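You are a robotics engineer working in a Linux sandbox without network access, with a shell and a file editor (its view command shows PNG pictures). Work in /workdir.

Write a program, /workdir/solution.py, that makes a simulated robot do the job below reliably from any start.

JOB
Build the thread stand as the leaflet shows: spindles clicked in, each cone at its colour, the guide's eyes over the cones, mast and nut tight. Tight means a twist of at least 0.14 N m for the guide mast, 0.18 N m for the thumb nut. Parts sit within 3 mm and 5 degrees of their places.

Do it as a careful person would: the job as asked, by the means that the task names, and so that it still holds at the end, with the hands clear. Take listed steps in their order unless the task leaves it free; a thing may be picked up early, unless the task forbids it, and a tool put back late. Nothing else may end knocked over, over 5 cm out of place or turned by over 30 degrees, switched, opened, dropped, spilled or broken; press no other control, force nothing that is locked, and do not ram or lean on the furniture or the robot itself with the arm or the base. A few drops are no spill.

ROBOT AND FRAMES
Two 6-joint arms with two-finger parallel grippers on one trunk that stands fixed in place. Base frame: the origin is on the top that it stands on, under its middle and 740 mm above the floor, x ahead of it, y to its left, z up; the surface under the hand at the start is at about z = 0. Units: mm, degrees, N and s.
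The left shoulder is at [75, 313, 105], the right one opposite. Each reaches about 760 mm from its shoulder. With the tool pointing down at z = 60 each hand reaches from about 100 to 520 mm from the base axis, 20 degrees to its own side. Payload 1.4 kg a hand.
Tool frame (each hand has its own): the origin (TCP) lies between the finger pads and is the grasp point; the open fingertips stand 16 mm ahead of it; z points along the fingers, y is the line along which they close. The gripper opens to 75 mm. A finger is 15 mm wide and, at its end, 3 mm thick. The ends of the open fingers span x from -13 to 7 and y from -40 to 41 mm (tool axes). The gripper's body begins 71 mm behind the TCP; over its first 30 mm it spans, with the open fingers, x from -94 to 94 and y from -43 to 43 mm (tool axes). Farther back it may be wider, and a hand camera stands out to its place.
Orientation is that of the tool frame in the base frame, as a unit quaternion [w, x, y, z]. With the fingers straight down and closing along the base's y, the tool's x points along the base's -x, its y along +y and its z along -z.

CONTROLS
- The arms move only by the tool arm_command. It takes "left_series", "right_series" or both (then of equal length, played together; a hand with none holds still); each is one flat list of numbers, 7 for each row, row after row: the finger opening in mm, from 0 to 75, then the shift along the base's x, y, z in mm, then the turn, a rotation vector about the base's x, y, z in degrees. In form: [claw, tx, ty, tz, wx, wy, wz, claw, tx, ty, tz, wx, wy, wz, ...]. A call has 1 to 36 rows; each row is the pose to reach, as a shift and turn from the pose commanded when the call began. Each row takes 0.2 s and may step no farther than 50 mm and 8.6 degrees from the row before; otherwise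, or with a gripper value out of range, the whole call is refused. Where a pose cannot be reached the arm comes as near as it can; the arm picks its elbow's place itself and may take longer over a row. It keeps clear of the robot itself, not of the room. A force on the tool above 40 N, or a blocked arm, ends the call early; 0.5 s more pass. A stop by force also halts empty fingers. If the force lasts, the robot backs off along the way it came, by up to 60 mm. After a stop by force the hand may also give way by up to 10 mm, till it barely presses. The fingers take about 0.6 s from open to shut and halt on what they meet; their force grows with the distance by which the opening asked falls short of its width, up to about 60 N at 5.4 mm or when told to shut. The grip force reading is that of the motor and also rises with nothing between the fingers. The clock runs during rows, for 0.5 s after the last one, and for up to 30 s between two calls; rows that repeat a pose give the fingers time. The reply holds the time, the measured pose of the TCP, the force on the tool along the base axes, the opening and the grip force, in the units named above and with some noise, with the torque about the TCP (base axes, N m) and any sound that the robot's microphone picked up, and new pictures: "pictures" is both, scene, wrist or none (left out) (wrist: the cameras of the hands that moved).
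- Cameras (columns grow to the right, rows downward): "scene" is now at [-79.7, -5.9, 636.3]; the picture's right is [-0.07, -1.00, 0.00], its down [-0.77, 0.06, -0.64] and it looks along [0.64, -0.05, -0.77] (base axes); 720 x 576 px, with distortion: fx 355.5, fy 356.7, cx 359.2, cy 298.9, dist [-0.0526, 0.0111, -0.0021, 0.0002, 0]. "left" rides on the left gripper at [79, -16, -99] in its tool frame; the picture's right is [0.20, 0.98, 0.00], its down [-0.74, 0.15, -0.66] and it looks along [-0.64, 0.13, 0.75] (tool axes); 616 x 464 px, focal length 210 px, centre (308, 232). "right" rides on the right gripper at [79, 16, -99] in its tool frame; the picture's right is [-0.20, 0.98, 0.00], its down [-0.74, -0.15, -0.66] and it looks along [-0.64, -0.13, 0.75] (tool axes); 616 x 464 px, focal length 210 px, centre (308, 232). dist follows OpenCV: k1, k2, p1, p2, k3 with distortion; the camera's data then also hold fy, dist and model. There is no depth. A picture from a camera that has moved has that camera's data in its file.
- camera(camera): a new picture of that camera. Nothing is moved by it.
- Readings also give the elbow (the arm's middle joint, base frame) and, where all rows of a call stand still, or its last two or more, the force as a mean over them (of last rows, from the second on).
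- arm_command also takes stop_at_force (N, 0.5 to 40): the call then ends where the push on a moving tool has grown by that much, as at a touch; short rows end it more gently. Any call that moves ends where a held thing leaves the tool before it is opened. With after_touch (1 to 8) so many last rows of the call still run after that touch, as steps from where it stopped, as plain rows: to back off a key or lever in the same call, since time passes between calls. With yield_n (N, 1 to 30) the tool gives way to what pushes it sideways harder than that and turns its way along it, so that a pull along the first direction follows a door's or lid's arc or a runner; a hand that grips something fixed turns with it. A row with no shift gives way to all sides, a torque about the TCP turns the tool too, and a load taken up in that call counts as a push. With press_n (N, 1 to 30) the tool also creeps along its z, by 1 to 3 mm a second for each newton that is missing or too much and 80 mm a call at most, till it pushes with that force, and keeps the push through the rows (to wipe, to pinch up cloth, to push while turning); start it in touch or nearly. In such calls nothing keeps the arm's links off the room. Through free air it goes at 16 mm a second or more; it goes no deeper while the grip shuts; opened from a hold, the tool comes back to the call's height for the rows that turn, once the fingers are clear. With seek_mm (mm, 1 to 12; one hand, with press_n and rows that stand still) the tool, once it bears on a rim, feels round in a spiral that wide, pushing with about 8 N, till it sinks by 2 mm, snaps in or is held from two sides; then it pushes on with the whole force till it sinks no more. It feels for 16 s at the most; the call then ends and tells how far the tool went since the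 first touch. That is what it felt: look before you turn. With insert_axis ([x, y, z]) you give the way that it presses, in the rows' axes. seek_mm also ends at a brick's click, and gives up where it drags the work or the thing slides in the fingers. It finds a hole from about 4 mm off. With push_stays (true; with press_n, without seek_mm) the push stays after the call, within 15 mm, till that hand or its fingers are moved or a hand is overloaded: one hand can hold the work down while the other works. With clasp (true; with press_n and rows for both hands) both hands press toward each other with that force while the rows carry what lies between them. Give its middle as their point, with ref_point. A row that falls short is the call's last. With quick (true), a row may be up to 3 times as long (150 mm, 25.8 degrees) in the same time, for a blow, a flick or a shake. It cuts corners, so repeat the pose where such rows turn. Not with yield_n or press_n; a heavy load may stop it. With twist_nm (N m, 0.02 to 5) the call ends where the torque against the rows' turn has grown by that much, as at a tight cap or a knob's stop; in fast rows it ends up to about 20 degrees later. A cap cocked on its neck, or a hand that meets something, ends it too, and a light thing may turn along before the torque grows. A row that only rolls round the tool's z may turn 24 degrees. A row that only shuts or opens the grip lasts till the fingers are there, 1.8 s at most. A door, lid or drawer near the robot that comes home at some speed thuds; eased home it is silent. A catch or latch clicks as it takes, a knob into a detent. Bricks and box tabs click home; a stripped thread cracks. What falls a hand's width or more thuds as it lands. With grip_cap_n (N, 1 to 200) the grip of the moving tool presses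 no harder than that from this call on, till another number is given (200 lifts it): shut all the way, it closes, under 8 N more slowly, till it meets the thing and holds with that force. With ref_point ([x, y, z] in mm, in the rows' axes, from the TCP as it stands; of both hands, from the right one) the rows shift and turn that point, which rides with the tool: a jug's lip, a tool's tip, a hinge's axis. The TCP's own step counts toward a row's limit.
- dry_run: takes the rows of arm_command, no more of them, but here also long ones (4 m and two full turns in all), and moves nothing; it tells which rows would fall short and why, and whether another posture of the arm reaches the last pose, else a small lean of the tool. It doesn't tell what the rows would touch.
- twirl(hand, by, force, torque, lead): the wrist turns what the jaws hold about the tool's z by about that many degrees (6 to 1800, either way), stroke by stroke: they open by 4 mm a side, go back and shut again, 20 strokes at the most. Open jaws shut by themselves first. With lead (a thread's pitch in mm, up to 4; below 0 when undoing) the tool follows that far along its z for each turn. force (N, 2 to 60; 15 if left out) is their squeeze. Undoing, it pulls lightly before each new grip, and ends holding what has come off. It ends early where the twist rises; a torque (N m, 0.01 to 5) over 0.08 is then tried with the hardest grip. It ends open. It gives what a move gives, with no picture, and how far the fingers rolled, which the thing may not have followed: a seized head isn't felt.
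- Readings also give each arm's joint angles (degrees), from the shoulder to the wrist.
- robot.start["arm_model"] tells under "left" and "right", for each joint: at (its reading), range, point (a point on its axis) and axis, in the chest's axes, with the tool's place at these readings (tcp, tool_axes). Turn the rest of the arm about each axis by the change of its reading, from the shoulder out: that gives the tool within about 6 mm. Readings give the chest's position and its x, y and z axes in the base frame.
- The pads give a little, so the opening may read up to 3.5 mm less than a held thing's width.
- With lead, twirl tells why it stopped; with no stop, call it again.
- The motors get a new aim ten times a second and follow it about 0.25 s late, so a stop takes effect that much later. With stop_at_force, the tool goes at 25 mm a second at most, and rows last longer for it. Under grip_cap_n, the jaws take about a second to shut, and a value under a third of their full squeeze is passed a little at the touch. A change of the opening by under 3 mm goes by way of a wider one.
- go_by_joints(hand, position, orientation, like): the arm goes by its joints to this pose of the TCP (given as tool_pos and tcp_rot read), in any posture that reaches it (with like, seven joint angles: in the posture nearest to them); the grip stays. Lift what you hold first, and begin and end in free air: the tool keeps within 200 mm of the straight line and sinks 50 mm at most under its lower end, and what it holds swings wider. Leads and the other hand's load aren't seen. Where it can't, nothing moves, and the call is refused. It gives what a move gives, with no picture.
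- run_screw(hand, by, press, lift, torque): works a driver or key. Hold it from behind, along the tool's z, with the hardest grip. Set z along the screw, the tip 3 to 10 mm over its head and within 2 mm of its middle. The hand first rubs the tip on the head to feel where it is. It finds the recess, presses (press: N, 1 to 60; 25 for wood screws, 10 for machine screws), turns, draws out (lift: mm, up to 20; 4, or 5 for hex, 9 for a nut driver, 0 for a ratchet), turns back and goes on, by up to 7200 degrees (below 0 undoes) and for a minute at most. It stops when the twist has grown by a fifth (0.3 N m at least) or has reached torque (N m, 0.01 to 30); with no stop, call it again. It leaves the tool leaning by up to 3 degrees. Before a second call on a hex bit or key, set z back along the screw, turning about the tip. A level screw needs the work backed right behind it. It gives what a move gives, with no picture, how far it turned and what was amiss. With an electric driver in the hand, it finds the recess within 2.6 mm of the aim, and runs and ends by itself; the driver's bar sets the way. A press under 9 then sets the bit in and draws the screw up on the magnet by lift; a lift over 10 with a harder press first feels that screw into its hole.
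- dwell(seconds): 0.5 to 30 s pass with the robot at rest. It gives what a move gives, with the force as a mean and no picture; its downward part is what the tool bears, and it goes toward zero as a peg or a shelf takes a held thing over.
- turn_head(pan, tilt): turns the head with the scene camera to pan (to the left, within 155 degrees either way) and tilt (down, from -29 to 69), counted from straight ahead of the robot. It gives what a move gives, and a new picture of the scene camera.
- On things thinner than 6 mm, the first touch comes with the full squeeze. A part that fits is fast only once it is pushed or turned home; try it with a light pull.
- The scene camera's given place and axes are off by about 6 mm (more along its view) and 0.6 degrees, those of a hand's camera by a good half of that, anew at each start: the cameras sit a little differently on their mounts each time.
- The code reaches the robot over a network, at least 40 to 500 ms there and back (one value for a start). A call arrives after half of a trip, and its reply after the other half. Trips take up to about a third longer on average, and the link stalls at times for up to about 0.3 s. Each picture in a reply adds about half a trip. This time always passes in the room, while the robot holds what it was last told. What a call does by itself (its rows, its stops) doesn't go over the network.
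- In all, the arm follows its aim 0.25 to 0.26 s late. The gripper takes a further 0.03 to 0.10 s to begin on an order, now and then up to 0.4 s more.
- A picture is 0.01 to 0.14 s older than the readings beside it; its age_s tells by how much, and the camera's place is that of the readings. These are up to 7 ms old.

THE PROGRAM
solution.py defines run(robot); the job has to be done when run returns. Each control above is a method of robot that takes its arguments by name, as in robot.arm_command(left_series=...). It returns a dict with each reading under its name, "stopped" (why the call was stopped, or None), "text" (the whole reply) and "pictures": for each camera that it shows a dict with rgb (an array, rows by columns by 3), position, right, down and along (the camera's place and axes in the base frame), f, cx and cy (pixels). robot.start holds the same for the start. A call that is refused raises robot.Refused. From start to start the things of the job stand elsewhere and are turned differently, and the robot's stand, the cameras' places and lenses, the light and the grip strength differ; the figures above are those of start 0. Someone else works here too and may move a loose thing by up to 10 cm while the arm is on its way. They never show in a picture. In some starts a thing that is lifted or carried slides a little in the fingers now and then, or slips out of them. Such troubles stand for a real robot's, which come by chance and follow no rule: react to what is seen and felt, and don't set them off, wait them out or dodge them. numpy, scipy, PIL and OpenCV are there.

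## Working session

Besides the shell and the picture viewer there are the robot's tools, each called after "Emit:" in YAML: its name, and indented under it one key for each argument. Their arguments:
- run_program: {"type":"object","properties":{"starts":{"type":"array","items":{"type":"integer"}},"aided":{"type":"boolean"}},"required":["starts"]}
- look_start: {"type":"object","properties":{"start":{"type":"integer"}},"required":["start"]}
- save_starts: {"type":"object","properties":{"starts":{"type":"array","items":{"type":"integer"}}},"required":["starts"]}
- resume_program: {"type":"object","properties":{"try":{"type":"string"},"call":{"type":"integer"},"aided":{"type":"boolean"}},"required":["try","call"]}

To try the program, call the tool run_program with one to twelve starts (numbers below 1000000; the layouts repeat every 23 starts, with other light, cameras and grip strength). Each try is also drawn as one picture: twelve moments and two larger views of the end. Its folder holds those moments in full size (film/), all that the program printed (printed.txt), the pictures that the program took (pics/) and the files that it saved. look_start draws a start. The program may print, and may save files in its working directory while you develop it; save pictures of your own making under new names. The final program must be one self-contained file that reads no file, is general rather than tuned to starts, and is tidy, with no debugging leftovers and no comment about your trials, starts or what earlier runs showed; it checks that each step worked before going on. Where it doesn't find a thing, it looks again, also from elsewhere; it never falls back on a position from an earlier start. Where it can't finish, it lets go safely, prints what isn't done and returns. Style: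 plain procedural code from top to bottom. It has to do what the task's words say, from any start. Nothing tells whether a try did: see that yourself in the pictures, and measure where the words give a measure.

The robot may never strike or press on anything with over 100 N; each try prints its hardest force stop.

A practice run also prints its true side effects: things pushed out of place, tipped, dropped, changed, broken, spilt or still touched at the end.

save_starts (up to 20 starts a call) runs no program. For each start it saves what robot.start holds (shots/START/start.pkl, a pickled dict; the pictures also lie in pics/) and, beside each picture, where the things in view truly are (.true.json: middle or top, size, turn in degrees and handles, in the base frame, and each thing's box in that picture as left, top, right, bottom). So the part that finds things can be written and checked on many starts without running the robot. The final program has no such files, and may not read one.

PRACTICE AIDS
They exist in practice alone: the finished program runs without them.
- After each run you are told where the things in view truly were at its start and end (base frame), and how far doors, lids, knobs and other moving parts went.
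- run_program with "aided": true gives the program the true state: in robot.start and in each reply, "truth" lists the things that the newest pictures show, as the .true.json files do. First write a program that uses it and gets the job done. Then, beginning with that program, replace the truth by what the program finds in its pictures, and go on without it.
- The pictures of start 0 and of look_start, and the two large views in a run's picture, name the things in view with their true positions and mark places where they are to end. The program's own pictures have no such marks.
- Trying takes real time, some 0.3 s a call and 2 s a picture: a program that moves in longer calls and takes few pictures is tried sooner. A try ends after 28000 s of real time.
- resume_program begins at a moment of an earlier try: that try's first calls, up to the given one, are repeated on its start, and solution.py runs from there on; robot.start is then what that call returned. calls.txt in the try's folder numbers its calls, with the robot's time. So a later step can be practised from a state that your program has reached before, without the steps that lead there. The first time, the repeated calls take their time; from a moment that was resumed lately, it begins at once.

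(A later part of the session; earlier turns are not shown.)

View /workdir/v/m0.jpg

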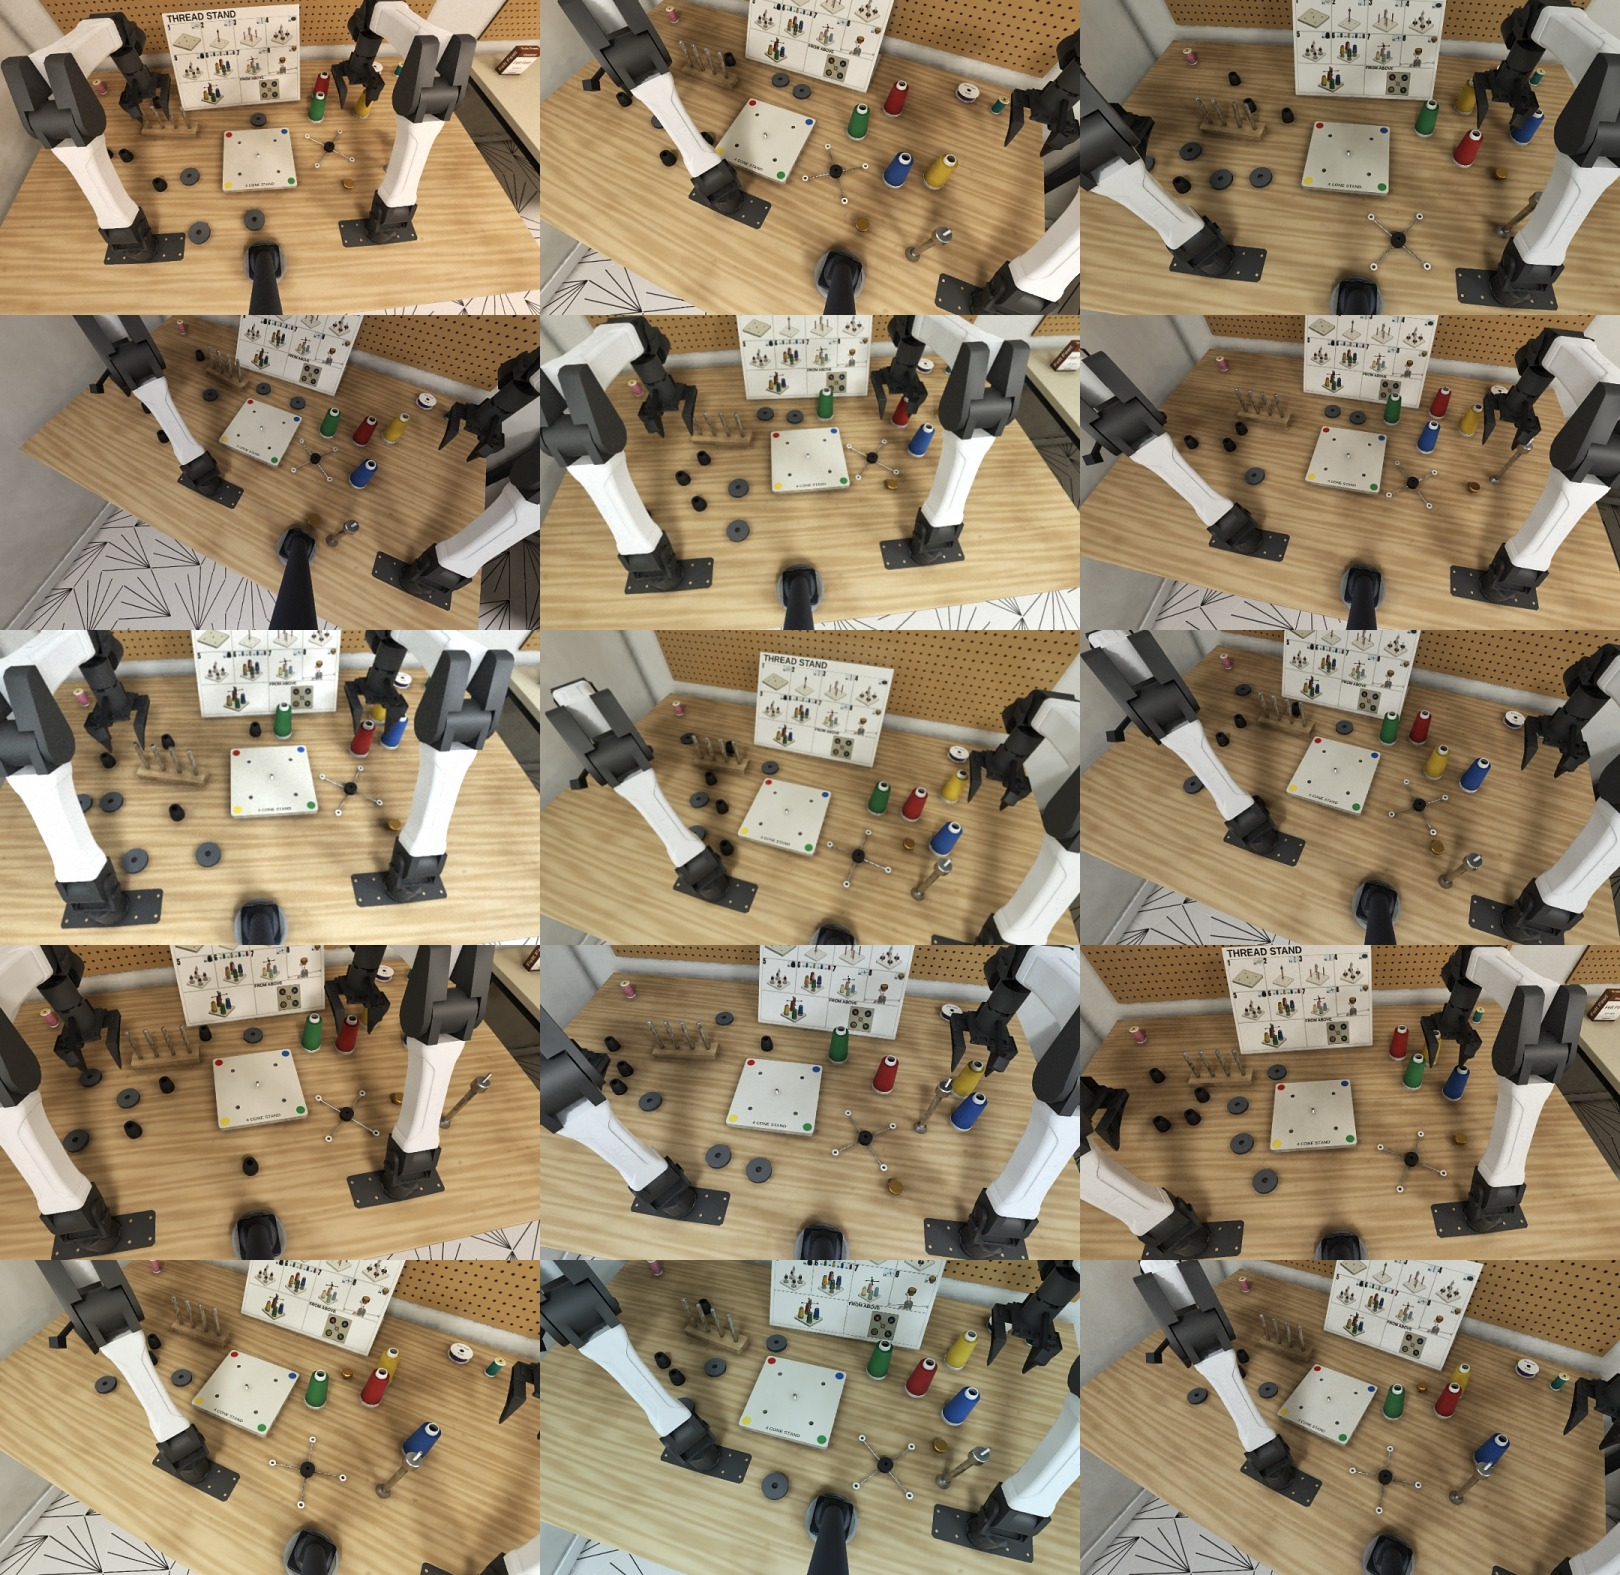

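```bash
mkdir -p /workdir/dev; cd /workdir/dev; cat > base0.py <<'EOF'
import numpy as np, cv2, pickle, time
from scipy.spatial.transform import Rotation as Rot
SIDE={'left':1.,'right':-1.}
def rx(a): c,s=np.cos(a),np.sin(a); return np.array([[1,0,0],[0,c,-s],[0,s,c]])
def ry(a): c,s=np.cos(a),np.sin(a); return np.array([[c,0,s],[0,1,0],[-s,0,c]])
def rz(a): c,s=np.cos(a),np.sin(a); return np.array([[c,-s,0],[s,c,0],[0,0,1]])
rad=np.radians; deg=np.degrees
TOOL=np.array([43.9,0,166.3]); LW=74.
def fk(h,a):
    R=rz(a[0]); p=np.array([60,300*SIDE[h],105.])+R@[20,0,0]
    R=R@ry(a[1]); p=p+R@[0,0,264.]
    R=R@ry(a[2]); p=p+R@[-60,0,245.]
    R=R@ry(a[3]); p=p+R@[0,0,LW]
    R=R@rx(a[4])@rz(a[5])
    return p+R@TOOL,R
LO=rad([-148,-88,16,-88,-88,-118]);HI=rad([148,118,175,88,88,118])
def ik(h,p,R):
    w=p-R@TOOL-[60,300*SIDE[h],105.]
    a0=np.arctan2(w[1],w[0]); M=rz(-a0)@R
    a4=-np.arcsin(M[1,2]); pit=np.arctan2(M[0,2],M[2,2])%(2*np.pi); a5=np.arctan2(M[1,0],M[1,1])
    r=np.hypot(w[0],w[1])-20-LW*np.sin(pit); z=w[2]-LW*np.cos(pit)
    L2=np.hypot(60,245); c=(r*r+z*z-264**2-L2**2)/(2*264*L2)
    if abs(c)>1: return None
    e=np.arccos(c); a1=np.arctan2(r,z)-np.arctan2(L2*np.sin(e),264+L2*c); a2=e+np.arctan2(60,245)
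    a=np.array([a0,a1,a2,pit-a1-a2,a4,a5])
    return a if (a>LO).all() and (a<HI).all() else None
def joints(r,h):
    q=r[h+'_joint angles']; s=-SIDE[h]
    return rad([s*q[0],q[1],q[3],q[4],s*(q[5]-90),s*q[6]])
def pose(r,h):
    w,x,y,z=r[h+'_tcp_rot']; return np.array(r[h+'_tool_pos'],float),Rot.from_quat([x,y,z,w]).as_matrix()
def orient(yaw,tilt): return rz(rad(yaw))@ry(np.pi-rad(tilt))
def rv(R): return Rot.from_matrix(R).as_rotvec()
def camR(p): return np.array([p['right'],p['down'],p['along']]).T
def camK(p): return np.array([[p['f'],0,p['cx']],[0,p.get('fy',p['f']),p['cy']],[0,0,1.]]),np.array(p.get('dist',np.zeros(5)),float)
def backp(p,uv,z):
    K,d=camK(p); n=cv2.undistortPoints(np.array(uv,float).reshape(-1,1,2),K,d).reshape(-1,2)
    v=np.c_[n,np.ones(len(n))]@camR(p).T; o=np.array(p['position'])
    return o+v*((z-o[2])/v[:,2])[:,None]
S={}
LOG=[]
def call(name,**k):
    t=time.time(); r=getattr(S['robot'],name)(**k); S['r']=r if 'left_tool_pos' in r else S['r']
    LOG.append(dict(name=name,args=k,r=r,cmd={h:(S['cmd'][h][0].copy(),S['cmd'][h][1].copy()) for h in SIDE},dt=time.time()-t,tag=S.get('tag')))
    if r.get('stopped'): print('STOP',len(LOG),r['stopped'])
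    return r
def init(robot):
    S['robot']=robot;S['r']=robot.start;S['cmd']={h:pose(robot.start,h) for h in SIDE};S['claw']={h:75. for h in SIDE}
    LOG.append(dict(name='start',args={},r=robot.start,cmd=dict(S['cmd']),dt=0,tag=None))
def play(h,poses,pictures='none',**k):
    for i in range(0,len(poses),36):
        p0,R0=S['cmd'][h]; rows=[]
        for p,R in poses[i:i+36]: rows+=[S['claw'][h],*(p-p0),*deg(rv(R@R0.T))]
        S['cmd'][h]=poses[i:i+36][-1]
        r=call('arm_command',**{h+'_series':[float(x) for x in rows]},pictures=pictures if i+36>=len(poses) else 'none',**k)
    return r
def line(h,p,R,step=40,hold=1,**k):
    p0,R0=S['cmd'][h]; p=np.array(p,float); w=rv(R@R0.T); n=int(max(np.linalg.norm(p-p0)/step,deg(np.linalg.norm(w))/8))+1
    return play(h,[(p0+(p-p0)*t,Rot.from_rotvec(w*t).as_matrix()@R0) for t in list(np.arange(1,n+1)/n)+[1]*hold],**k)
def jmove(h,b,hold=1,**k):
    a=ik(h,*S['cmd'][h]); n=1
    while True:
        P=[fk(h,a+(b-a)*t) for t in np.arange(n+1)/n]
        if all(np.linalg.norm(P[i+1][0]-P[i][0])<45 and deg(np.linalg.norm(rv(P[i+1][1]@P[i][1].T)))<8.2 for i in range(n)): break
        n+=1
    return play(h,P[1:]+[P[-1]]*hold,**k)
def dump(): pickle.dump(LOG,open('log.pkl','wb'))
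EOF
cat > e1.py <<'EOF'
def run(robot):
    init(robot)
    try:
        for h in SIDE:
            p,R=S['cmd'][h]; a=ik(h,p,R)
            line(h,p+[0,0,130],rz(a[0])@ry(rad(-20))@rz(-a[0])@R)
            jmove(h,rad([SIDE[h]*75,-15,85,70,0,0]))
        r=call('turn_head',pan=0,tilt=55); print(r['text']); print(r.keys()); print(r.get('truth'))
        h='left'
        for p,y,t in [([400,100,260],-20,30),([560,90,230],-10,40),([580,100,230],-10,45),([580,0,230],-12,45),([560,20,160],-15,35),([400,100,200],-20,20)]:
            a=ik(h,np.array(p,float),orient(y,t))
            if a is None: print('no',p); continue
            r=jmove(h,a,pictures='wrist')
        print(r['text'])
        rng=np.random.default_rng(0)
        for h in SIDE:
            n=0
            if h=='right': jmove(h,rad([45,-15,85,70,0,0]))
            while n<16:
                y=-SIDE[h]*45+rng.uniform(-80,80);t=rng.uniform(0,30)
                p=np.array([350,55,rng.uniform(130,190)])+rz(rad(y))@[-rng.uniform(20,90),rng.uniform(-30,30),0]
                a=ik(h,p,orient(y,t))
                if a is None: continue
                n+=1; S['tag']='cal'
                r=jmove(h,a,pictures='wrist',hold=2)
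                print(h,np.round(deg(joints(r,h)-a),2),np.round(pose(r,h)[0]-p,1),r[h+'_wrist_force'],r[h+'_wrist_torque'],r['clock'],round(LOG[-1]['dt'],1))
            S['tag']=None
            jmove(h,rad([-SIDE[h]*45,-15,85,70,0,0]))
            jmove(h,rad([SIDE[h]*75,-15,85,70,0,0]))
    finally: dump()
EOF
cat base0.py e1.py > ../solution.py; python3 -c "
from base0 import *
d=pickle.load(open('../shots/0/start.pkl','rb'))
for h in SIDE: print(fk(h,joints(d,h))[0],pose(d,h)[0],deg(ik(h,*pose(d,h))))
p=d['pictures']['scene']
print(backp(p,[(318,328),(278,298.5),(356,294),(363,362),(273,368)],14)); print(backp(p,[(230,258),(390,247)],0))
for i in range(6):
  d=pickle.load(open(f'../shots/{i}/start.pkl','rb'))
  m=d['arm_model']['right'];P=np.array(m['point']+[m['tcp']]);R=np.array(m['tool_axes'])
  print(np.linalg.norm(np.diff(P,axis=0),axis=1).round(1),((P[-1]-P[4:7])@R.T).round(1).tolist())
"
```

```text
[234.61789284 497.8631849  115.59961049] [234.5 498.1 115.8] [ 41.93819629   5.53422287 101.02231249  73.96728606  -0.61817273
  41.24782934]
[ 398.6454855  -294.32339499  123.29873937] [ 398.8 -294.4  123.3] [ 0.48331072 25.7315887  73.45256815 81.60938272 -0.6974232   0.93684476]
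[[362.56717336  50.19755829  14.        ]
 [451.08273344 141.63570621  14.        ]
 [451.68829385 -37.08590664  14.        ]
 [273.68766857 -39.12259939  14.        ]
 [272.62079311 138.87165487  14.        ]]
[[ 609.24813627  280.07251459    0.        ]
 [ 620.088794   -138.57192192    0.        ]]
[ 45.5   0.  264.  252.2  83.9  52.9 138.2] [[43.9, -1.0, 240.3], [83.4, -0.7, 166.3], [44.0, -0.1, 131.0]]
[ 45.5   0.  264.  252.3  83.9  53.1 138.1] [[44.0, -0.8, 240.3], [83.5, -0.5, 166.3], [44.0, -0.0, 131.0]]
[ 45.5   0.  264.  252.2  83.9  53.  138.2] [[44.0, -0.6, 240.3], [83.5, -0.5, 166.3], [44.0, -0.0, 131.0]]
[ 45.5   0.  264.  252.3  83.9  53.  138.2] [[43.9, -0.6, 240.3], [82.7, -8.0, 166.4], [44.0, 0.0, 131.0]]
[ 45.5   0.  264.1 252.2  83.9  53.  138.3] [[44.0, -0.8, 240.4], [83.6, -0.6, 166.4], [44.1, -0.0, 131.1]]
[ 45.5   0.  264.1 252.2  83.9  53.  138.2] [[43.9, -0.8, 240.3], [83.5, -0.5, 166.3], [44.0, -0.1, 131.0]]
```

Emit:
run_program:
  starts: [0]
  aided: true

```text
start 0: the program crashed; ended at 7 s after 3 calls; force stops 0; side effects: none; picture: runs/004_start0/film.png
truly, at the start (base frame, mm): felt pad middle [177.0, 162.0, 5.0], turned -60.0 degrees; cone adapter middle [363.0, 368.0, 17.0], turned -119.0 degrees; red overlock cone middle [565.0, -216.0, 53.0], turned 169.0 degrees; felt pad middle [279.0, 229.0, 5.0], turned -56.0 degrees; cone adapter middle [436.0, 359.0, 17.0], turned 91.0 degrees; blue overlock cone middle [396.0, -340.0, 53.0], turned -42.0 degrees; felt pad middle [514.0, 158.0, 5.0], turned 83.0 degrees; cone adapter middle [521.0, 513.0, 17.0], turned -22.0 degrees; yellow overlock cone middle [535.0, -307.0, 53.0], turned 134.0 degrees; felt pad middle [399.0, 257.0, 5.0], turned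 137.0 degrees; cone adapter middle [347.0, 444.0, 17.0], turned 1.0 degrees; green overlock cone middle [444.0, -235.0, 53.0], turned 74.0 degrees; thread guide middle [202.0, -180.0, 8.0], turned -75.0 degrees; spindle middle [501.0, 382.0, 62.0], turned -91.0 degrees; spindle middle [500.0, 338.0, 62.0], turned -91.0 degrees; spindle middle [499.0, 294.0, 62.0], turned -91.0 degrees
truly, at the end (base frame, mm): felt pad middle [177.0, 162.0, 5.0], turned -60.0 degrees; cone adapter middle [363.0, 368.0, 17.0], turned -119.0 degrees; red overlock cone middle [565.0, -216.0, 53.0], turned 169.0 degrees; felt pad middle [279.0, 229.0, 5.0], turned -56.0 degrees; cone adapter middle [436.0, 359.0, 17.0], turned 91.0 degrees; blue overlock cone middle [396.0, -340.0, 53.0], turned -42.0 degrees; felt pad middle [514.0, 158.0, 5.0], turned 83.0 degrees; cone adapter middle [521.0, 513.0, 17.0], turned -22.0 degrees; yellow overlock cone middle [535.0, -307.0, 53.0], turned 134.0 degrees; felt pad middle [399.0, 257.0, 5.0], turned 137.0 degrees; cone adapter middle [347.0, 444.0, 17.0], turned 1.0 degrees; green overlock cone middle [444.0, -235.0, 53.0], turned 74.0 degrees; thread guide middle [202.0, -180.0, 8.0], turned -75.0 degrees; spindle middle [501.0, 382.0, 62.0], turned -91.0 degrees; spindle middle [500.0, 338.0, 62.0], turned -91.0 degrees; spindle middle [499.0, 294.0, 62.0], turned -91.0 degrees
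Traceback (most recent call last):
  File "solution.py", line 74, in run
    jmove(h,rad([SIDE[h]*75,-15,85,70,0,0]))
    ~~~~~^^^^^^^^^^^^^^^^^^^^^^^^^^^^^^^^^^^
  File "solution.py", line 63, in jmove
    P=[fk(h,a+(b-a)*t) for t in np.arange(n+1)/n]
               ~^~
TypeError: unsupported operand type(s) for -: 'float' and 'NoneType'
```

```bash
cd /workdir/dev; sed -i 's|line(h,p+\[0,0,130\].*|jmove(h,np.r_[a[0],rad([-15,85,70,0,0])])|' e1.py; cat base0.py e1.py > ../solution.py
```

```text
(no output)
```

Emit:
run_program:
  starts: [0]
  aided: true

```text
start 0: the program ran to its end; ended at 120 s after 44 calls; force stops 0; side effects: none; picture: runs/005_start0/film.png
truly, at the start (base frame, mm): felt pad middle [177.0, 162.0, 5.0], turned -60.0 degrees; cone adapter middle [363.0, 368.0, 17.0], turned -119.0 degrees; red overlock cone middle [565.0, -216.0, 53.0], turned 169.0 degrees; felt pad middle [279.0, 229.0, 5.0], turned -56.0 degrees; cone adapter middle [436.0, 359.0, 17.0], turned 91.0 degrees; blue overlock cone middle [396.0, -340.0, 53.0], turned -42.0 degrees; felt pad middle [514.0, 158.0, 5.0], turned 83.0 degrees; cone adapter middle [521.0, 513.0, 17.0], turned -22.0 degrees; yellow overlock cone middle [535.0, -307.0, 53.0], turned 134.0 degrees; felt pad middle [399.0, 257.0, 5.0], turned 137.0 degrees; cone adapter middle [347.0, 444.0, 17.0], turned 1.0 degrees; green overlock cone middle [444.0, -235.0, 53.0], turned 74.0 degrees; thread guide middle [202.0, -180.0, 8.0], turned -75.0 degrees; spindle middle [501.0, 382.0, 62.0], turned -91.0 degrees; spindle middle [500.0, 338.0, 62.0], turned -91.0 degrees; spindle middle [499.0, 294.0, 62.0], turned -91.0 degrees
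truly, at the end (base frame, mm): felt pad middle [177.0, 162.0, 5.0], turned -60.0 degrees; cone adapter middle [363.0, 368.0, 17.0], turned -119.0 degrees; red overlock cone middle [565.0, -216.0, 53.0], turned 169.0 degrees; felt pad middle [279.0, 229.0, 5.0], turned -56.0 degrees; cone adapter middle [436.0, 359.0, 17.0], turned 91.0 degrees; blue overlock cone middle [396.0, -340.0, 53.0], turned -42.0 degrees; felt pad middle [514.0, 158.0, 5.0], turned 83.0 degrees; cone adapter middle [521.0, 513.0, 17.0], turned -22.0 degrees; yellow overlock cone middle [535.0, -307.0, 53.0], turned 134.0 degrees; felt pad middle [399.0, 257.0, 5.0], turned 137.0 degrees; cone adapter middle [347.0, 444.0, 17.0], turned 1.0 degrees; green overlock cone middle [444.0, -235.0, 53.0], turned 74.0 degrees; thread guide middle [202.0, -180.0, 8.0], turned -75.0 degrees; spindle middle [501.0, 382.0, 62.0], turned -91.0 degrees; spindle middle [500.0, 338.0, 62.0], turned -91.0 degrees; spindle middle [499.0, 294.0, 62.0], turned -91.0 degrees
.03] 45.3 4.4
left [ 0.42  1.55 -1.    0.75  0.85  0.95] [ 2.2 -0.8 -3.8] [3.0, -1.9, 1.4] [0.01, 0.04, -0.04] 47.9 3.3
left [ 0.34  0.99 -0.87  0.81  0.78  0.34] [-0.1 -0.7 -0.7] [1.7, -1.3, 1.1] [-0.02, 0.07, -0.03] 50.6 3.0
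left [-0.31 -0.42  0.71 -0.65 -0.66 -0.92] [-0.4 -0.4 -1. ] [-1.0, 0.6, -1.9] [0.01, -0.04, 0.05] 53.0 3.7
left [ 0.33 -1.1   1.3  -0.74  0.7   0.78] [-1.8  2.2  0. ] [-0.5, 2.5, -2.1] [-0.03, 0.01, -0.01] 55.9 3.5
left [-0.26 -0.92  0.64  0.79  0.69 -0.63] [-7.7  1.6  1.6] [-1.5, 0.3, -0.4] [0.01, 0.03, 0.05] 57.7 2.9
left [ 0.28  0.59 -0.45  0.41  0.89  0.78] [-1.  -0.2 -1.5] [1.1, -1.1, 0.9] [0.02, 0.06, -0.01] 60.2 3.0
left [-0.44 -0.22  0.98 -0.54 -0.65 -0.79] [-1.6 -0.2 -2.8] [-0.9, 1.1, -1.4] [0.0, -0.05, 0.04] 63.7 4.2
right [-0.26 -0.13 -1.14  1.04 -0.39  0.15] [ 0.4 -0.2  5.8] [0.8, -1.1, 0.9] [0.01, 0.03, -0.01] 76.3 2.5
right [-0.25 -1.35  1.41 -1.17 -0.83 -1.03] [-1.1 -1.4  2.2] [-1.8, -1.9, -1.8] [0.01, 0.05, 0.03] 79.0 3.2
right [ 0.37 -0.89  0.82 -0.51  0.77  0.79] [-1.7 -0.6  1.9] [-2.7, -2.5, -1.7] [0.0, -0.03, -0.04] 81.8 3.1
right [-0.3   1.05 -0.27  0.42 -0.59 -0.73] [ 0.7 -0.5 -5.6] [1.1, 1.6, 1.0] [-0.02, 0.0, 0.02] 84.1 2.9
right [ 0.06 -1.25  1.56 -0.73  0.62  0.9 ] [-1.1 -2.2  2.3] [-2.2, -1.8, -2.0] [0.01, -0.05, -0.04] 86.1 2.5
right [ 0.27  1.21 -0.59  0.86  0.89  0.88] [-0.7 -0.7 -5.6] [2.1, 1.4, 0.6] [-0.03, 0.03, -0.02] 88.4 2.6
right [-0.12 -0.94  0.59 -0.68 -0.51 -0.84] [-0.4 -0.5  3.3] [-1.3, -3.3, -2.0] [0.02, -0.01, 0.04] 91.4 3.5
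right [-0.29  0.55  0.06  0.42 -0.66 -0.69] [-0.2 -2.1 -5.5] [1.4, 2.4, 1.8] [-0.03, 0.02, 0.03] 93.5 1.8
right [ 0.23  0.42  1.08 -0.78  0.52  0.97] [ 0.1  0.4 -7. ] [0.4, -0.2, -1.2] [-0.02, -0.03, -0.03] 96.9 3.5
right [ 0.07 -0.82  1.71 -1.09 -0.48  1.06] [-3.4  0.1 -1.6] [-1.5, -2.6, -1.1] [0.02, -0.02, -0.04] 98.8 1.9
right [-0.21  1.   -0.56  0.68 -0.34 -1.01] [ 1.1 -0.9 -4.2] [2.1, 2.6, -0.1] [-0.05, -0.01, 0.03] 101.4 3.6
right [-0.37 -1.    0.84 -0.56 -0.64 -0.93] [-0.6 -1.8  3.1] [-2.3, -3.5, -1.6] [0.04, 0.06, 0.04] 104.7 3.3
right [-0.32  0.99 -0.58  0.43 -0.68  0.72] [ 0.3  1.3 -3.8] [0.7, 2.7, 1.2] [-0.06, 0.04, 0.01] 107.1 3.3
right [ 0.2  -0.97  1.14 -0.82  0.71  1.03] [-1.  -1.2  1.5] [-2.2, -1.5, -1.1] [-0.03, -0.03, -0.03] 109.8 2.8
right [ 0.33 -1.31  1.01 -0.82  0.52  0.78] [-1.3  0.2  4.5] [-1.9, -1.1, -1.2] [-0.04, -0.04, -0.04] 111.6 2.4
right [ 0.13 -0.67  0.06  1.05 -0.49 -0.73] [-4.8 -3.3  3.4] [-1.8, -2.1, -2.9] [-0.02, 0.03, 0.02] 113.6 2.4
```

```bash
cd /workdir; ls runs/005_start0 runs/005_start0/pics | head -30; head -c 2300 runs/005_start0/printed.txt; echo; head -c 600 runs/005_start0/calls.txt; python3 -c "
import pickle,cv2,numpy as np
L=pickle.load(open('runs/005_start0/log.pkl','rb'))
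T={}
for e in L:
  for t in e['r'].get('truth') or []:
    T[t['name'],tuple(t.get('centre',t.get('top')))]=t
for k,t in T.items():
  if not any(s in k[0] for s in ['felt','cone']): print(t)
P=[p['rgb'][::-1,::-1,::-1] for e in L[1:] for c,p in e['r'].get('pictures',{}).items() if c!='scene']
cv2.imwrite('v/a.jpg',np.vstack([np.hstack(P[0:3]),np.hstack(P[3:6])]),[1,95])
"
```

```text
runs/005_start0:
calls.txt
film
film.png
log.pkl
pics
printed.txt
solution.py

runs/005_start0/pics:
000_left.json
000_left.png
000_right.json
000_right.png
000_scene.json
000_scene.png
006_scene.json
006_scene.png
007_left.json
007_left.png
008_left.json
008_left.png
010_left.json
010_left.png
011_left.json
011_left.png
012_left.json
012_left.png
014_left.json
014_left.png
clock: 11.4
left_tool_pos: [130.9, 569.4, 285.0]
left_tcp_rot: [0.264, -0.574, 0.747, 0.206]
left_wrist_force: [0.1, -1.2, -1.1]
left_wrist_torque: [0.01, 0.01, 0.01]
left_finger_gap: 74.9
left_grasp_force: 0.2
left_joint angles: [-75.1, -15.2, 0.0, 85.4, 70.7, 90.3, -0.2]
left_elbow: [47.0, 251.9, 360.0]
right_tool_pos: [131.3, -570.6, 289.8]
right_tcp_rot: [0.272, 0.57, 0.746, -0.211]
right_wrist_force: [-0.5, -0.3, -0.1]
right_wrist_torque: [0.01, 0.02, -0.04]
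right_finger_gap: 74.9
right_grasp_force: 0.0
right_joint angles: [-75.2, -15.4, 0.0, 84.9, 70.3, 90.0, -0.4]
right_elbow: [47.0, -251.0, 360.0]
chest position: [0.1, -0.1, 105.1]
chest axes: [[1.0, 0.0, 0.0], [0.0, 1.0, 0.0], [0.0, 0.0, 1.0]]
head pan, tilt: [0.0, 55.0]
dict_keys(['stopped', 'text', 'clock', 'left_tool_pos', 'left_tcp_rot', 'left_wrist_force', 'left_wrist_torque', 'left_finger_gap', 'left_grasp_force', 'left_joint angles', 'left_elbow', 'right_tool_pos', 'right_tcp_rot', 'right_wrist_force', 'right_wrist_torque', 'right_finger_gap', 'right_grasp_force', 'right_joint angles', 'right_elbow', 'chest position', 'chest axes', 'head pan, tilt', 'truth', 'pictures'])
[{'name': 'felt pad', 'centre': [177.0, 162.0, 5.0], 'size': [56.0, 53.0, 10.0], 'yaw': -60.0, 'tilt': 0, 'foot_top_z': [0.0, 10.0]}, {'name': 'cone adapter', 'centre': [363.0, 368.0, 17.0], 'size': [35.0, 35.0, 34.0], 'yaw': -119.0, 'tilt': 0, 'foot_top_z': [0.0, 34.0]}, {'name': 'red overlock cone', 'centre': [565.0, -216.0, 53.0], 'size': [55.0, 52.0, 105.0], 'yaw': 169.0, 'tilt': 0, 'foot_top_z': [0.0, 105.0]}, {'name': 'felt pad', 'centre': [279.0, 229.0, 5.0], 'size': [56.0, 53.0, 10.0], 'yaw': -56.0, 'tilt': 0, 'foot_top_z': [0.0, 10.0]}, {'name': 'cone adapter', 'centre': [436.0, 359.0, 17.0], 'size': [35.0, 35.0, 34.0], 'yaw': 91.0, 'tilt': 0, 'foot_top_z': [0.0, 34.0]}, {'name': 'blue overlock cone', 'centre': [396.0, -340.0, 53.0], 'size': [55.0, 52.0, 105.0], 'yaw': -42.0, 'tilt': 0, 'foot_top_z': [0.0, 105.0]}, {'name': 'felt pad', 'centre': [514.0, 158.0, 5.0], 'size': [56.0, 53.0, 10.0], 'yaw': 83.0, 'tilt': 0, 'foot_top_z': [0.0, 10.0]}, {'name': 'cone adapter', 'centre': [521.0, 513.0, 17.0], 'size': [35.0, 35.0, 34.0], 'yaw': -22.0, 'tilt': 0, 'foot_top_z': [0.0, 34.0]}, {'name':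 'yellow overlock cone', 'centr
1 2.7 s arm_command
2 4.8 s arm_command
3 6.9 s arm_command
4 9.9 s arm_command
5 11.4 s turn_head
6 16.0 s arm_command
7 17.7 s arm_command
8 19.7 s arm_command
9 22.4 s arm_command
10 27.0 s arm_command
11 29.4 s arm_command
12 32.3 s arm_command
13 35.3 s arm_command
14 38.0 s arm_command
15 40.8 s arm_command
16 45.3 s arm_command
17 47.9 s arm_command
18 50.6 s arm_command
19 53.0 s arm_command
20 55.9 s arm_command
21 57.7 s arm_command
22 60.2 s arm_command
23 63.7 s arm_command
24 65.9 s arm_command
25 70.0 s arm_command
26 74.0 s arm_command
27 76.3 s arm_command
28 79.0 s arm_command{'name': 'thread guide', 'centre': [202.0, -180.0, 8.0], 'size': [126.0, 126.0, 16.0], 'yaw': -75.0, 'tilt': 0, 'foot_top_z': [0.0, 16.0]}
{'name': 'spindle', 'centre': [501.0, 382.0, 62.0], 'size': [12.0, 12.0, 106.0], 'yaw': -91.0, 'tilt': 0, 'foot_top_z': [9.0, 115.0]}
{'name': 'spindle', 'centre': [500.0, 338.0, 62.0], 'size': [12.0, 12.0, 106.0], 'yaw': -91.0, 'tilt': 0, 'foot_top_z': [9.0, 115.0]}
{'name': 'spindle', 'centre': [499.0, 294.0, 62.0], 'size': [12.0, 12.0, 106.0], 'yaw': -91.0, 'tilt': 0, 'foot_top_z': [9.0, 115.0]}
```

View /workdir/v/a.jpg

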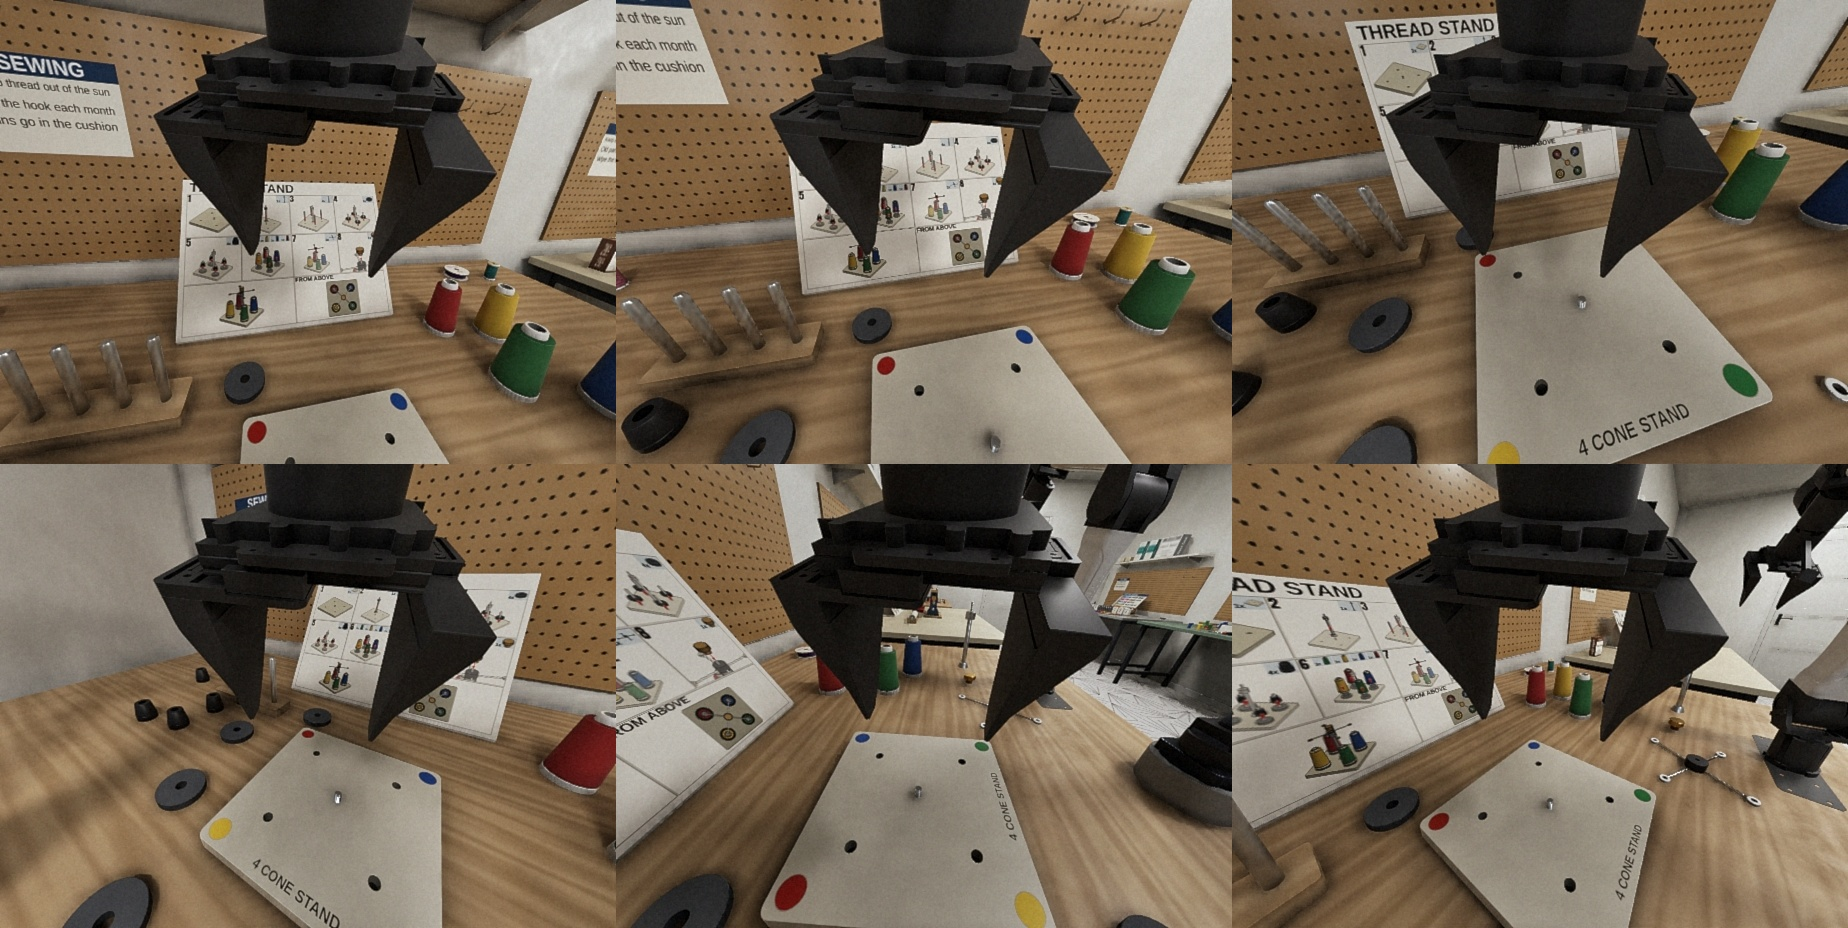

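View /workdir/runs/005_start0/film.png

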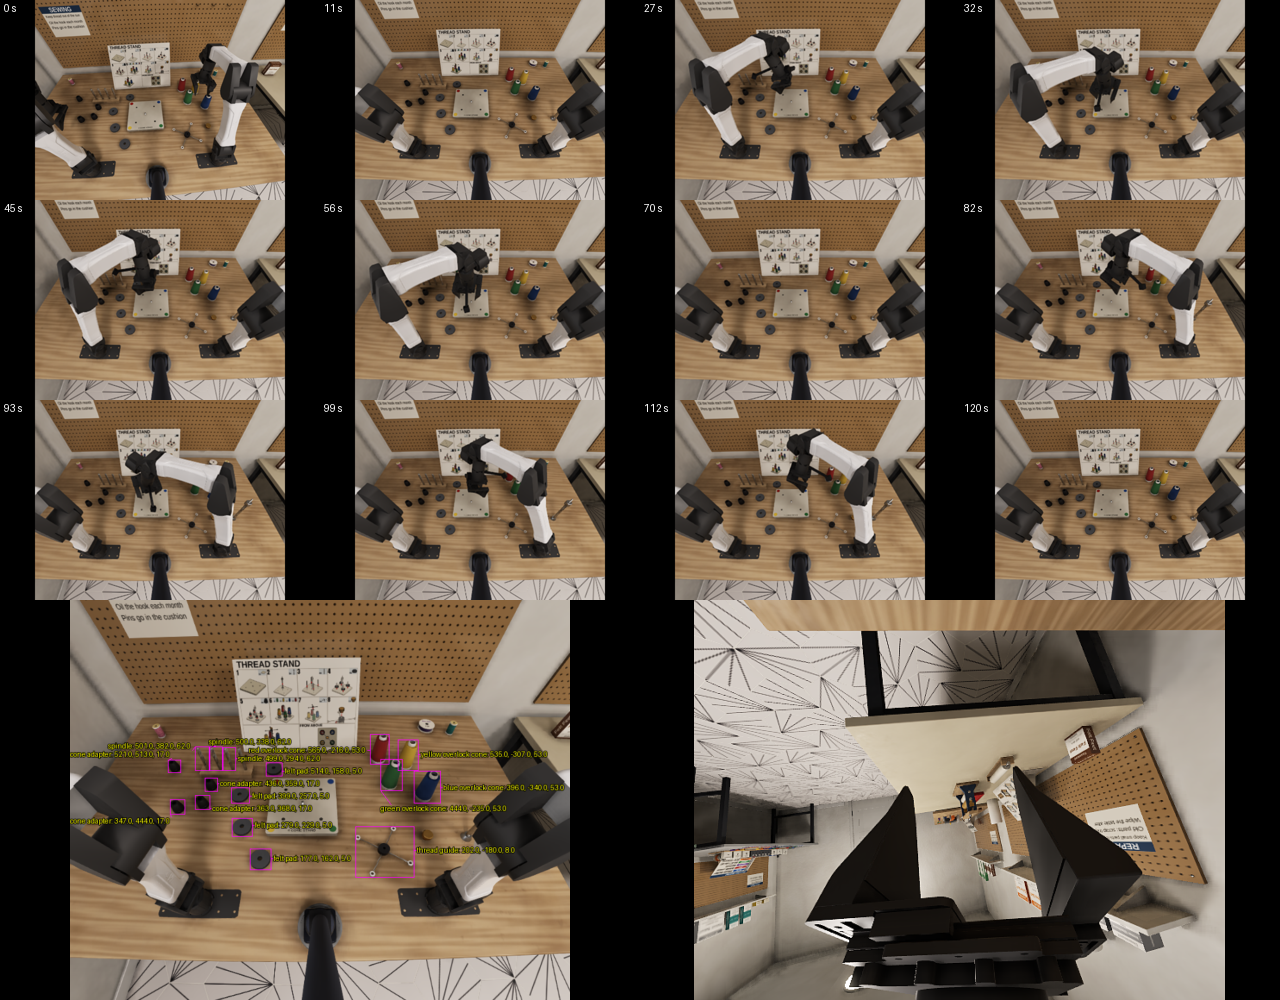

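```bash
cd /workdir/dev; cat > cal0.py <<'EOF'
from base0 import *
from scipy.ndimage import map_coordinates
from scipy.optimize import least_squares
import sys
def proj(K,d,R,o,X):
    c=(X-o)@R; x=c[...,:2]/np.maximum(c[...,2:],1); r2=(x**2).sum(-1,keepdims=True)
    xy=x[...,:1]*x[...,1:]
    x=x*(1+d[0]*r2+d[1]*r2**2)+np.concatenate([2*d[2]*xy+d[3]*(r2+2*x[...,:1]**2),d[2]*(r2+2*x[...,1:]**2)+2*d[3]*xy],-1)
    return x*[K[0,0],K[1,1]]+K[:2,2]
def blobs(rgb):
    im=cv2.GaussianBlur(rgb,(0,0),.7); hsv=cv2.cvtColor(im,cv2.COLOR_RGB2HSV)
    pl=((hsv[...,1]<75)&(hsv[...,2]>105)).astype(np.uint8)
    out=[]
    H,Sa,V=[hsv[...,i].astype(int) for i in range(3)]
    for name,m in [(0,((H<7)|(H>170))&(Sa>130)),(1,(H>100)&(H<125)&(Sa>70)),(2,(H>50)&(H<90)&(Sa>80)),(3,(H>19)&(H<32)&(Sa>120)&(V>120)),(4,V<100)]:
        n,lab,st,ce=cv2.connectedComponentsWithStats(m.astype(np.uint8))
        for i in range(1,n):
            if not 10<st[i,4]<4000 or st[i,0]==0 or st[i,1]==0 or st[i,0]+st[i,2]>=rgb.shape[1]: continue
            b=(lab==i).astype(np.uint8); ring=cv2.dilate(b,np.ones((7,7)))-cv2.dilate(b,np.ones((3,3)))
            if pl[ring>0].mean()>.8: out.append((name,ce[i]))
    return out
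C=np.array([[1,1],[1,-1],[-1,-1],[-1,1.]])
def model(d,h): return np.c_[np.r_[C*d,C*h],np.zeros(8)]
def edges(p,R,o,d,h,rd,rh):
    K,di=camK(p); im=p['rgb'].astype(float); out=[]
    t=np.arange(24)/24*2*np.pi; u=np.c_[np.cos(t),np.sin(t),0*t]
    for i,c in enumerate(model(d,h)):
        if i not in p['ids']: continue
        X=c+u*(rd if i<4 else rh); a=proj(K,di,R,o,X); T=np.roll(a,-1,0)-np.roll(a,1,0); N=T[:,::-1]*[1,-1]; N/=np.linalg.norm(N,axis=1)[:,None]; N*=np.sign(((a-a.mean(0))*N).sum(1))[:,None]
        s=np.arange(-2.5,2.6,.25); q=a[:,None]+N[:,None]*s[:,None]
        v=np.stack([map_coordinates(im[...,k],[q[...,1],q[...,0]],order=1) for k in range(3)],-1)
        w=np.median(v[:,-1]-v[:,0],0); g=np.maximum(np.diff(v@w/(w@w),axis=1),0); g2=g**2; e=(g2*(s[1:]-.125)).sum(1)/g2.sum(1)
        for k in range(24):
            if .6<g[k].sum()<1.3: out.append((i,*(a[k]+N[k]*e[k]),*N[k],*u[k,:2]))
    return np.array(out)
def res(p,R,o,E,d,h,rd,rh):
    i=E[:,0].astype(int); X=model(d,h)[i]; X[:,:2]+=E[:,5:7]*np.where(i<4,rd,rh)[:,None]
    return ((proj(*camK(p),R,o,X)-E[:,1:3])*E[:,3:5]).sum(1)
if __name__=='__main__':
  L=pickle.load(open('../runs/005_start0/log.pkl','rb')); P0=np.array([362,51,14.]); V=[]
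  for k,e in enumerate(L):
    for c,p in e['r'].get('pictures',{}).items():
        if e['tag']!='cal' and c!='scene': continue
        p['cx']-=.5;p['cy']-=.5
        K,d=camK(p); R=camR(p); o=p['position']-P0; B=blobs(p['rgb']); X=model(89,53); a=proj(K,d,R,o,X); ids=[];uv=[]
        for i in range(8):
            c2=[b for n,b in B if n==min(i,4) and np.linalg.norm(b-a[i])<(45 if i<4 else 20)]
            if c2: ids.append(i); uv.append(min(c2,key=lambda b:np.linalg.norm(b-a[i])))
        if len(ids)<5: print(k,'few');continue
        f=lambda x:(proj(K,d,Rot.from_rotvec(x[:3]).as_matrix()@R,o+x[3:],X[ids])-uv).ravel()
        s=least_squares(f,np.zeros(6),loss='soft_l1',x_scale=[.01]*3+[1]*3); p['ids']=[i for i,r in zip(ids,s.fun.reshape(-1,2)) if np.hypot(*r)<2.5]
        V.append(dict(k=k,c=c,p=p,R=Rot.from_rotvec(s.x[:3]).as_matrix()@Rot.from_matrix(R).as_matrix(),o=o+s.x[3:],e=e,prev=L[k-1]))
  g=np.array([53,10,5.])
  for it in range(3):
    for v in V: v['E']=edges(v['p'],v['R'],v['o'],89,*g)
    f=lambda x:np.concatenate([res(v['p'],Rot.from_rotvec(x[3+6*i:6+6*i]/200).as_matrix()@v['R'],v['o']+x[6+6*i:9+6*i],v['E'],89,*x[:3]) for i,v in enumerate(V)])
    s=least_squares(f,np.r_[g,np.zeros(6*len(V))],loss='soft_l1',f_scale=.3,max_nfev=10); g=s.x[:3]; print(g,np.median(abs(s.fun)))
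    for i,v in enumerate(V): v['R']=Rot.from_rotvec(s.x[3+6*i:6+6*i]/200).as_matrix()@v['R']; v['o']=v['o']+s.x[6+6*i:9+6*i]
  for v in V:
    print(v['k'],v['c'],len(v['p']['ids']),(v['o']+P0-v['p']['position']).round(1),deg(rv(v['R']@camR(v['p']).T)).round(2))
  pickle.dump(V,open('V0.pkl','wb'))
EOF
python3 cal0.py 2>&1 | grep -v Warn
```

```text
8 few
12 few
21 few
[55.51350829 10.26670194  4.78413981] 0.16369062251632158
[55.68795152 10.30771475  4.87675659] 0.13699203453208134
[55.69201911 10.30898074  4.88666853] 0.136545585826584
0 scene 6 [0.6 2.2 2.3] [ 0.15  0.12 -0.44]
5 scene 6 [1.1 3.7 2.9] [-0.07  0.11 -0.48]
9 left 4 [  5.5   6.9 -13. ] [ 3.94 -3.12 -2.35]
10 left 5 [12.2 -4.4  3.3] [ 3.87 -2.03 -1.88]
11 left 5 [10.1 -1.3 -0.1] [ 3.99 -2.16 -1.03]
13 left 5 [13.6 -2.8  1.3] [ 3.66 -1.9  -2.13]
14 left 6 [11.2  2.5 -5.2] [ 3.66 -2.7  -2.04]
15 left 4 [  3.4   4.3 -11.4] [ 3.85 -2.68 -2.74]
16 left 6 [13.1 -6.7  3.2] [ 3.66 -2.14 -2.38]
17 left 5 [13.9 -0.4 -1.2] [ 3.46 -2.29 -2.31]
18 left 6 [11.8  5.4 -7.7] [ 3.88 -3.02 -1.12]
19 left 5 [11.5  0.7 -1.7] [ 3.67 -2.5  -1.53]
20 left 4 [  9.1   6.6 -10.5] [ 3.67 -3.21 -2.03]
22 left 5 [  7.1   8.4 -13.1] [ 4.16 -3.66 -2.45]
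23 left 6 [11.9  0.2 -3.1] [ 3.56 -2.78 -2.35]
27 right 4 [15.7 -0.6 -9.9] [-0.25  2.76  0.45]
28 right 5 [ 17.9  -6.7 -10.6] [-0.31  3.12  0.22]
29 right 7 [ 13.5   1.9 -11.5] [-0.24  2.78  0.09]
30 right 6 [ 16.5  -2.6 -10.6] [-0.55  3.02  0.32]
31 right 5 [ 14.8   1.2 -11.2] [-0.36  2.86  0.22]
32 right 4 [ 11.7   3.8 -11.3] [0.05 2.77 0.28]
33 right 5 [ 16.5  -2.6 -10.7] [-0.54  2.97 -0.21]
34 right 5 [ 18.7  -5.2 -11.2] [-0.79  3.13  0.43]
35 right 6 [  8.8   4.7 -13.6] [ 0.06  2.56 -0.17]
36 right 4 [  9.3   0.8 -15.9] [ 0.08  2.5  -0.87]
37 right 6 [ 15.1   0.4 -10.9] [-0.61  2.75  0.53]
38 right 5 [ 17.4  -5.7 -10.6] [-0.23  3.1  -0.6 ]
39 right 6 [ 17.2  -3.2 -11. ] [-0.78  3.04  0.17]
40 right 5 [ 12.7   1.8 -12.2] [-0.15  2.61 -0.11]
41 right 6 [ 11.2   3.1 -12.9] [ 0.06  2.61 -0.14]
42 right 6 [ 14.3   1.2 -11.9] [-0.52  2.82  0.22]
```

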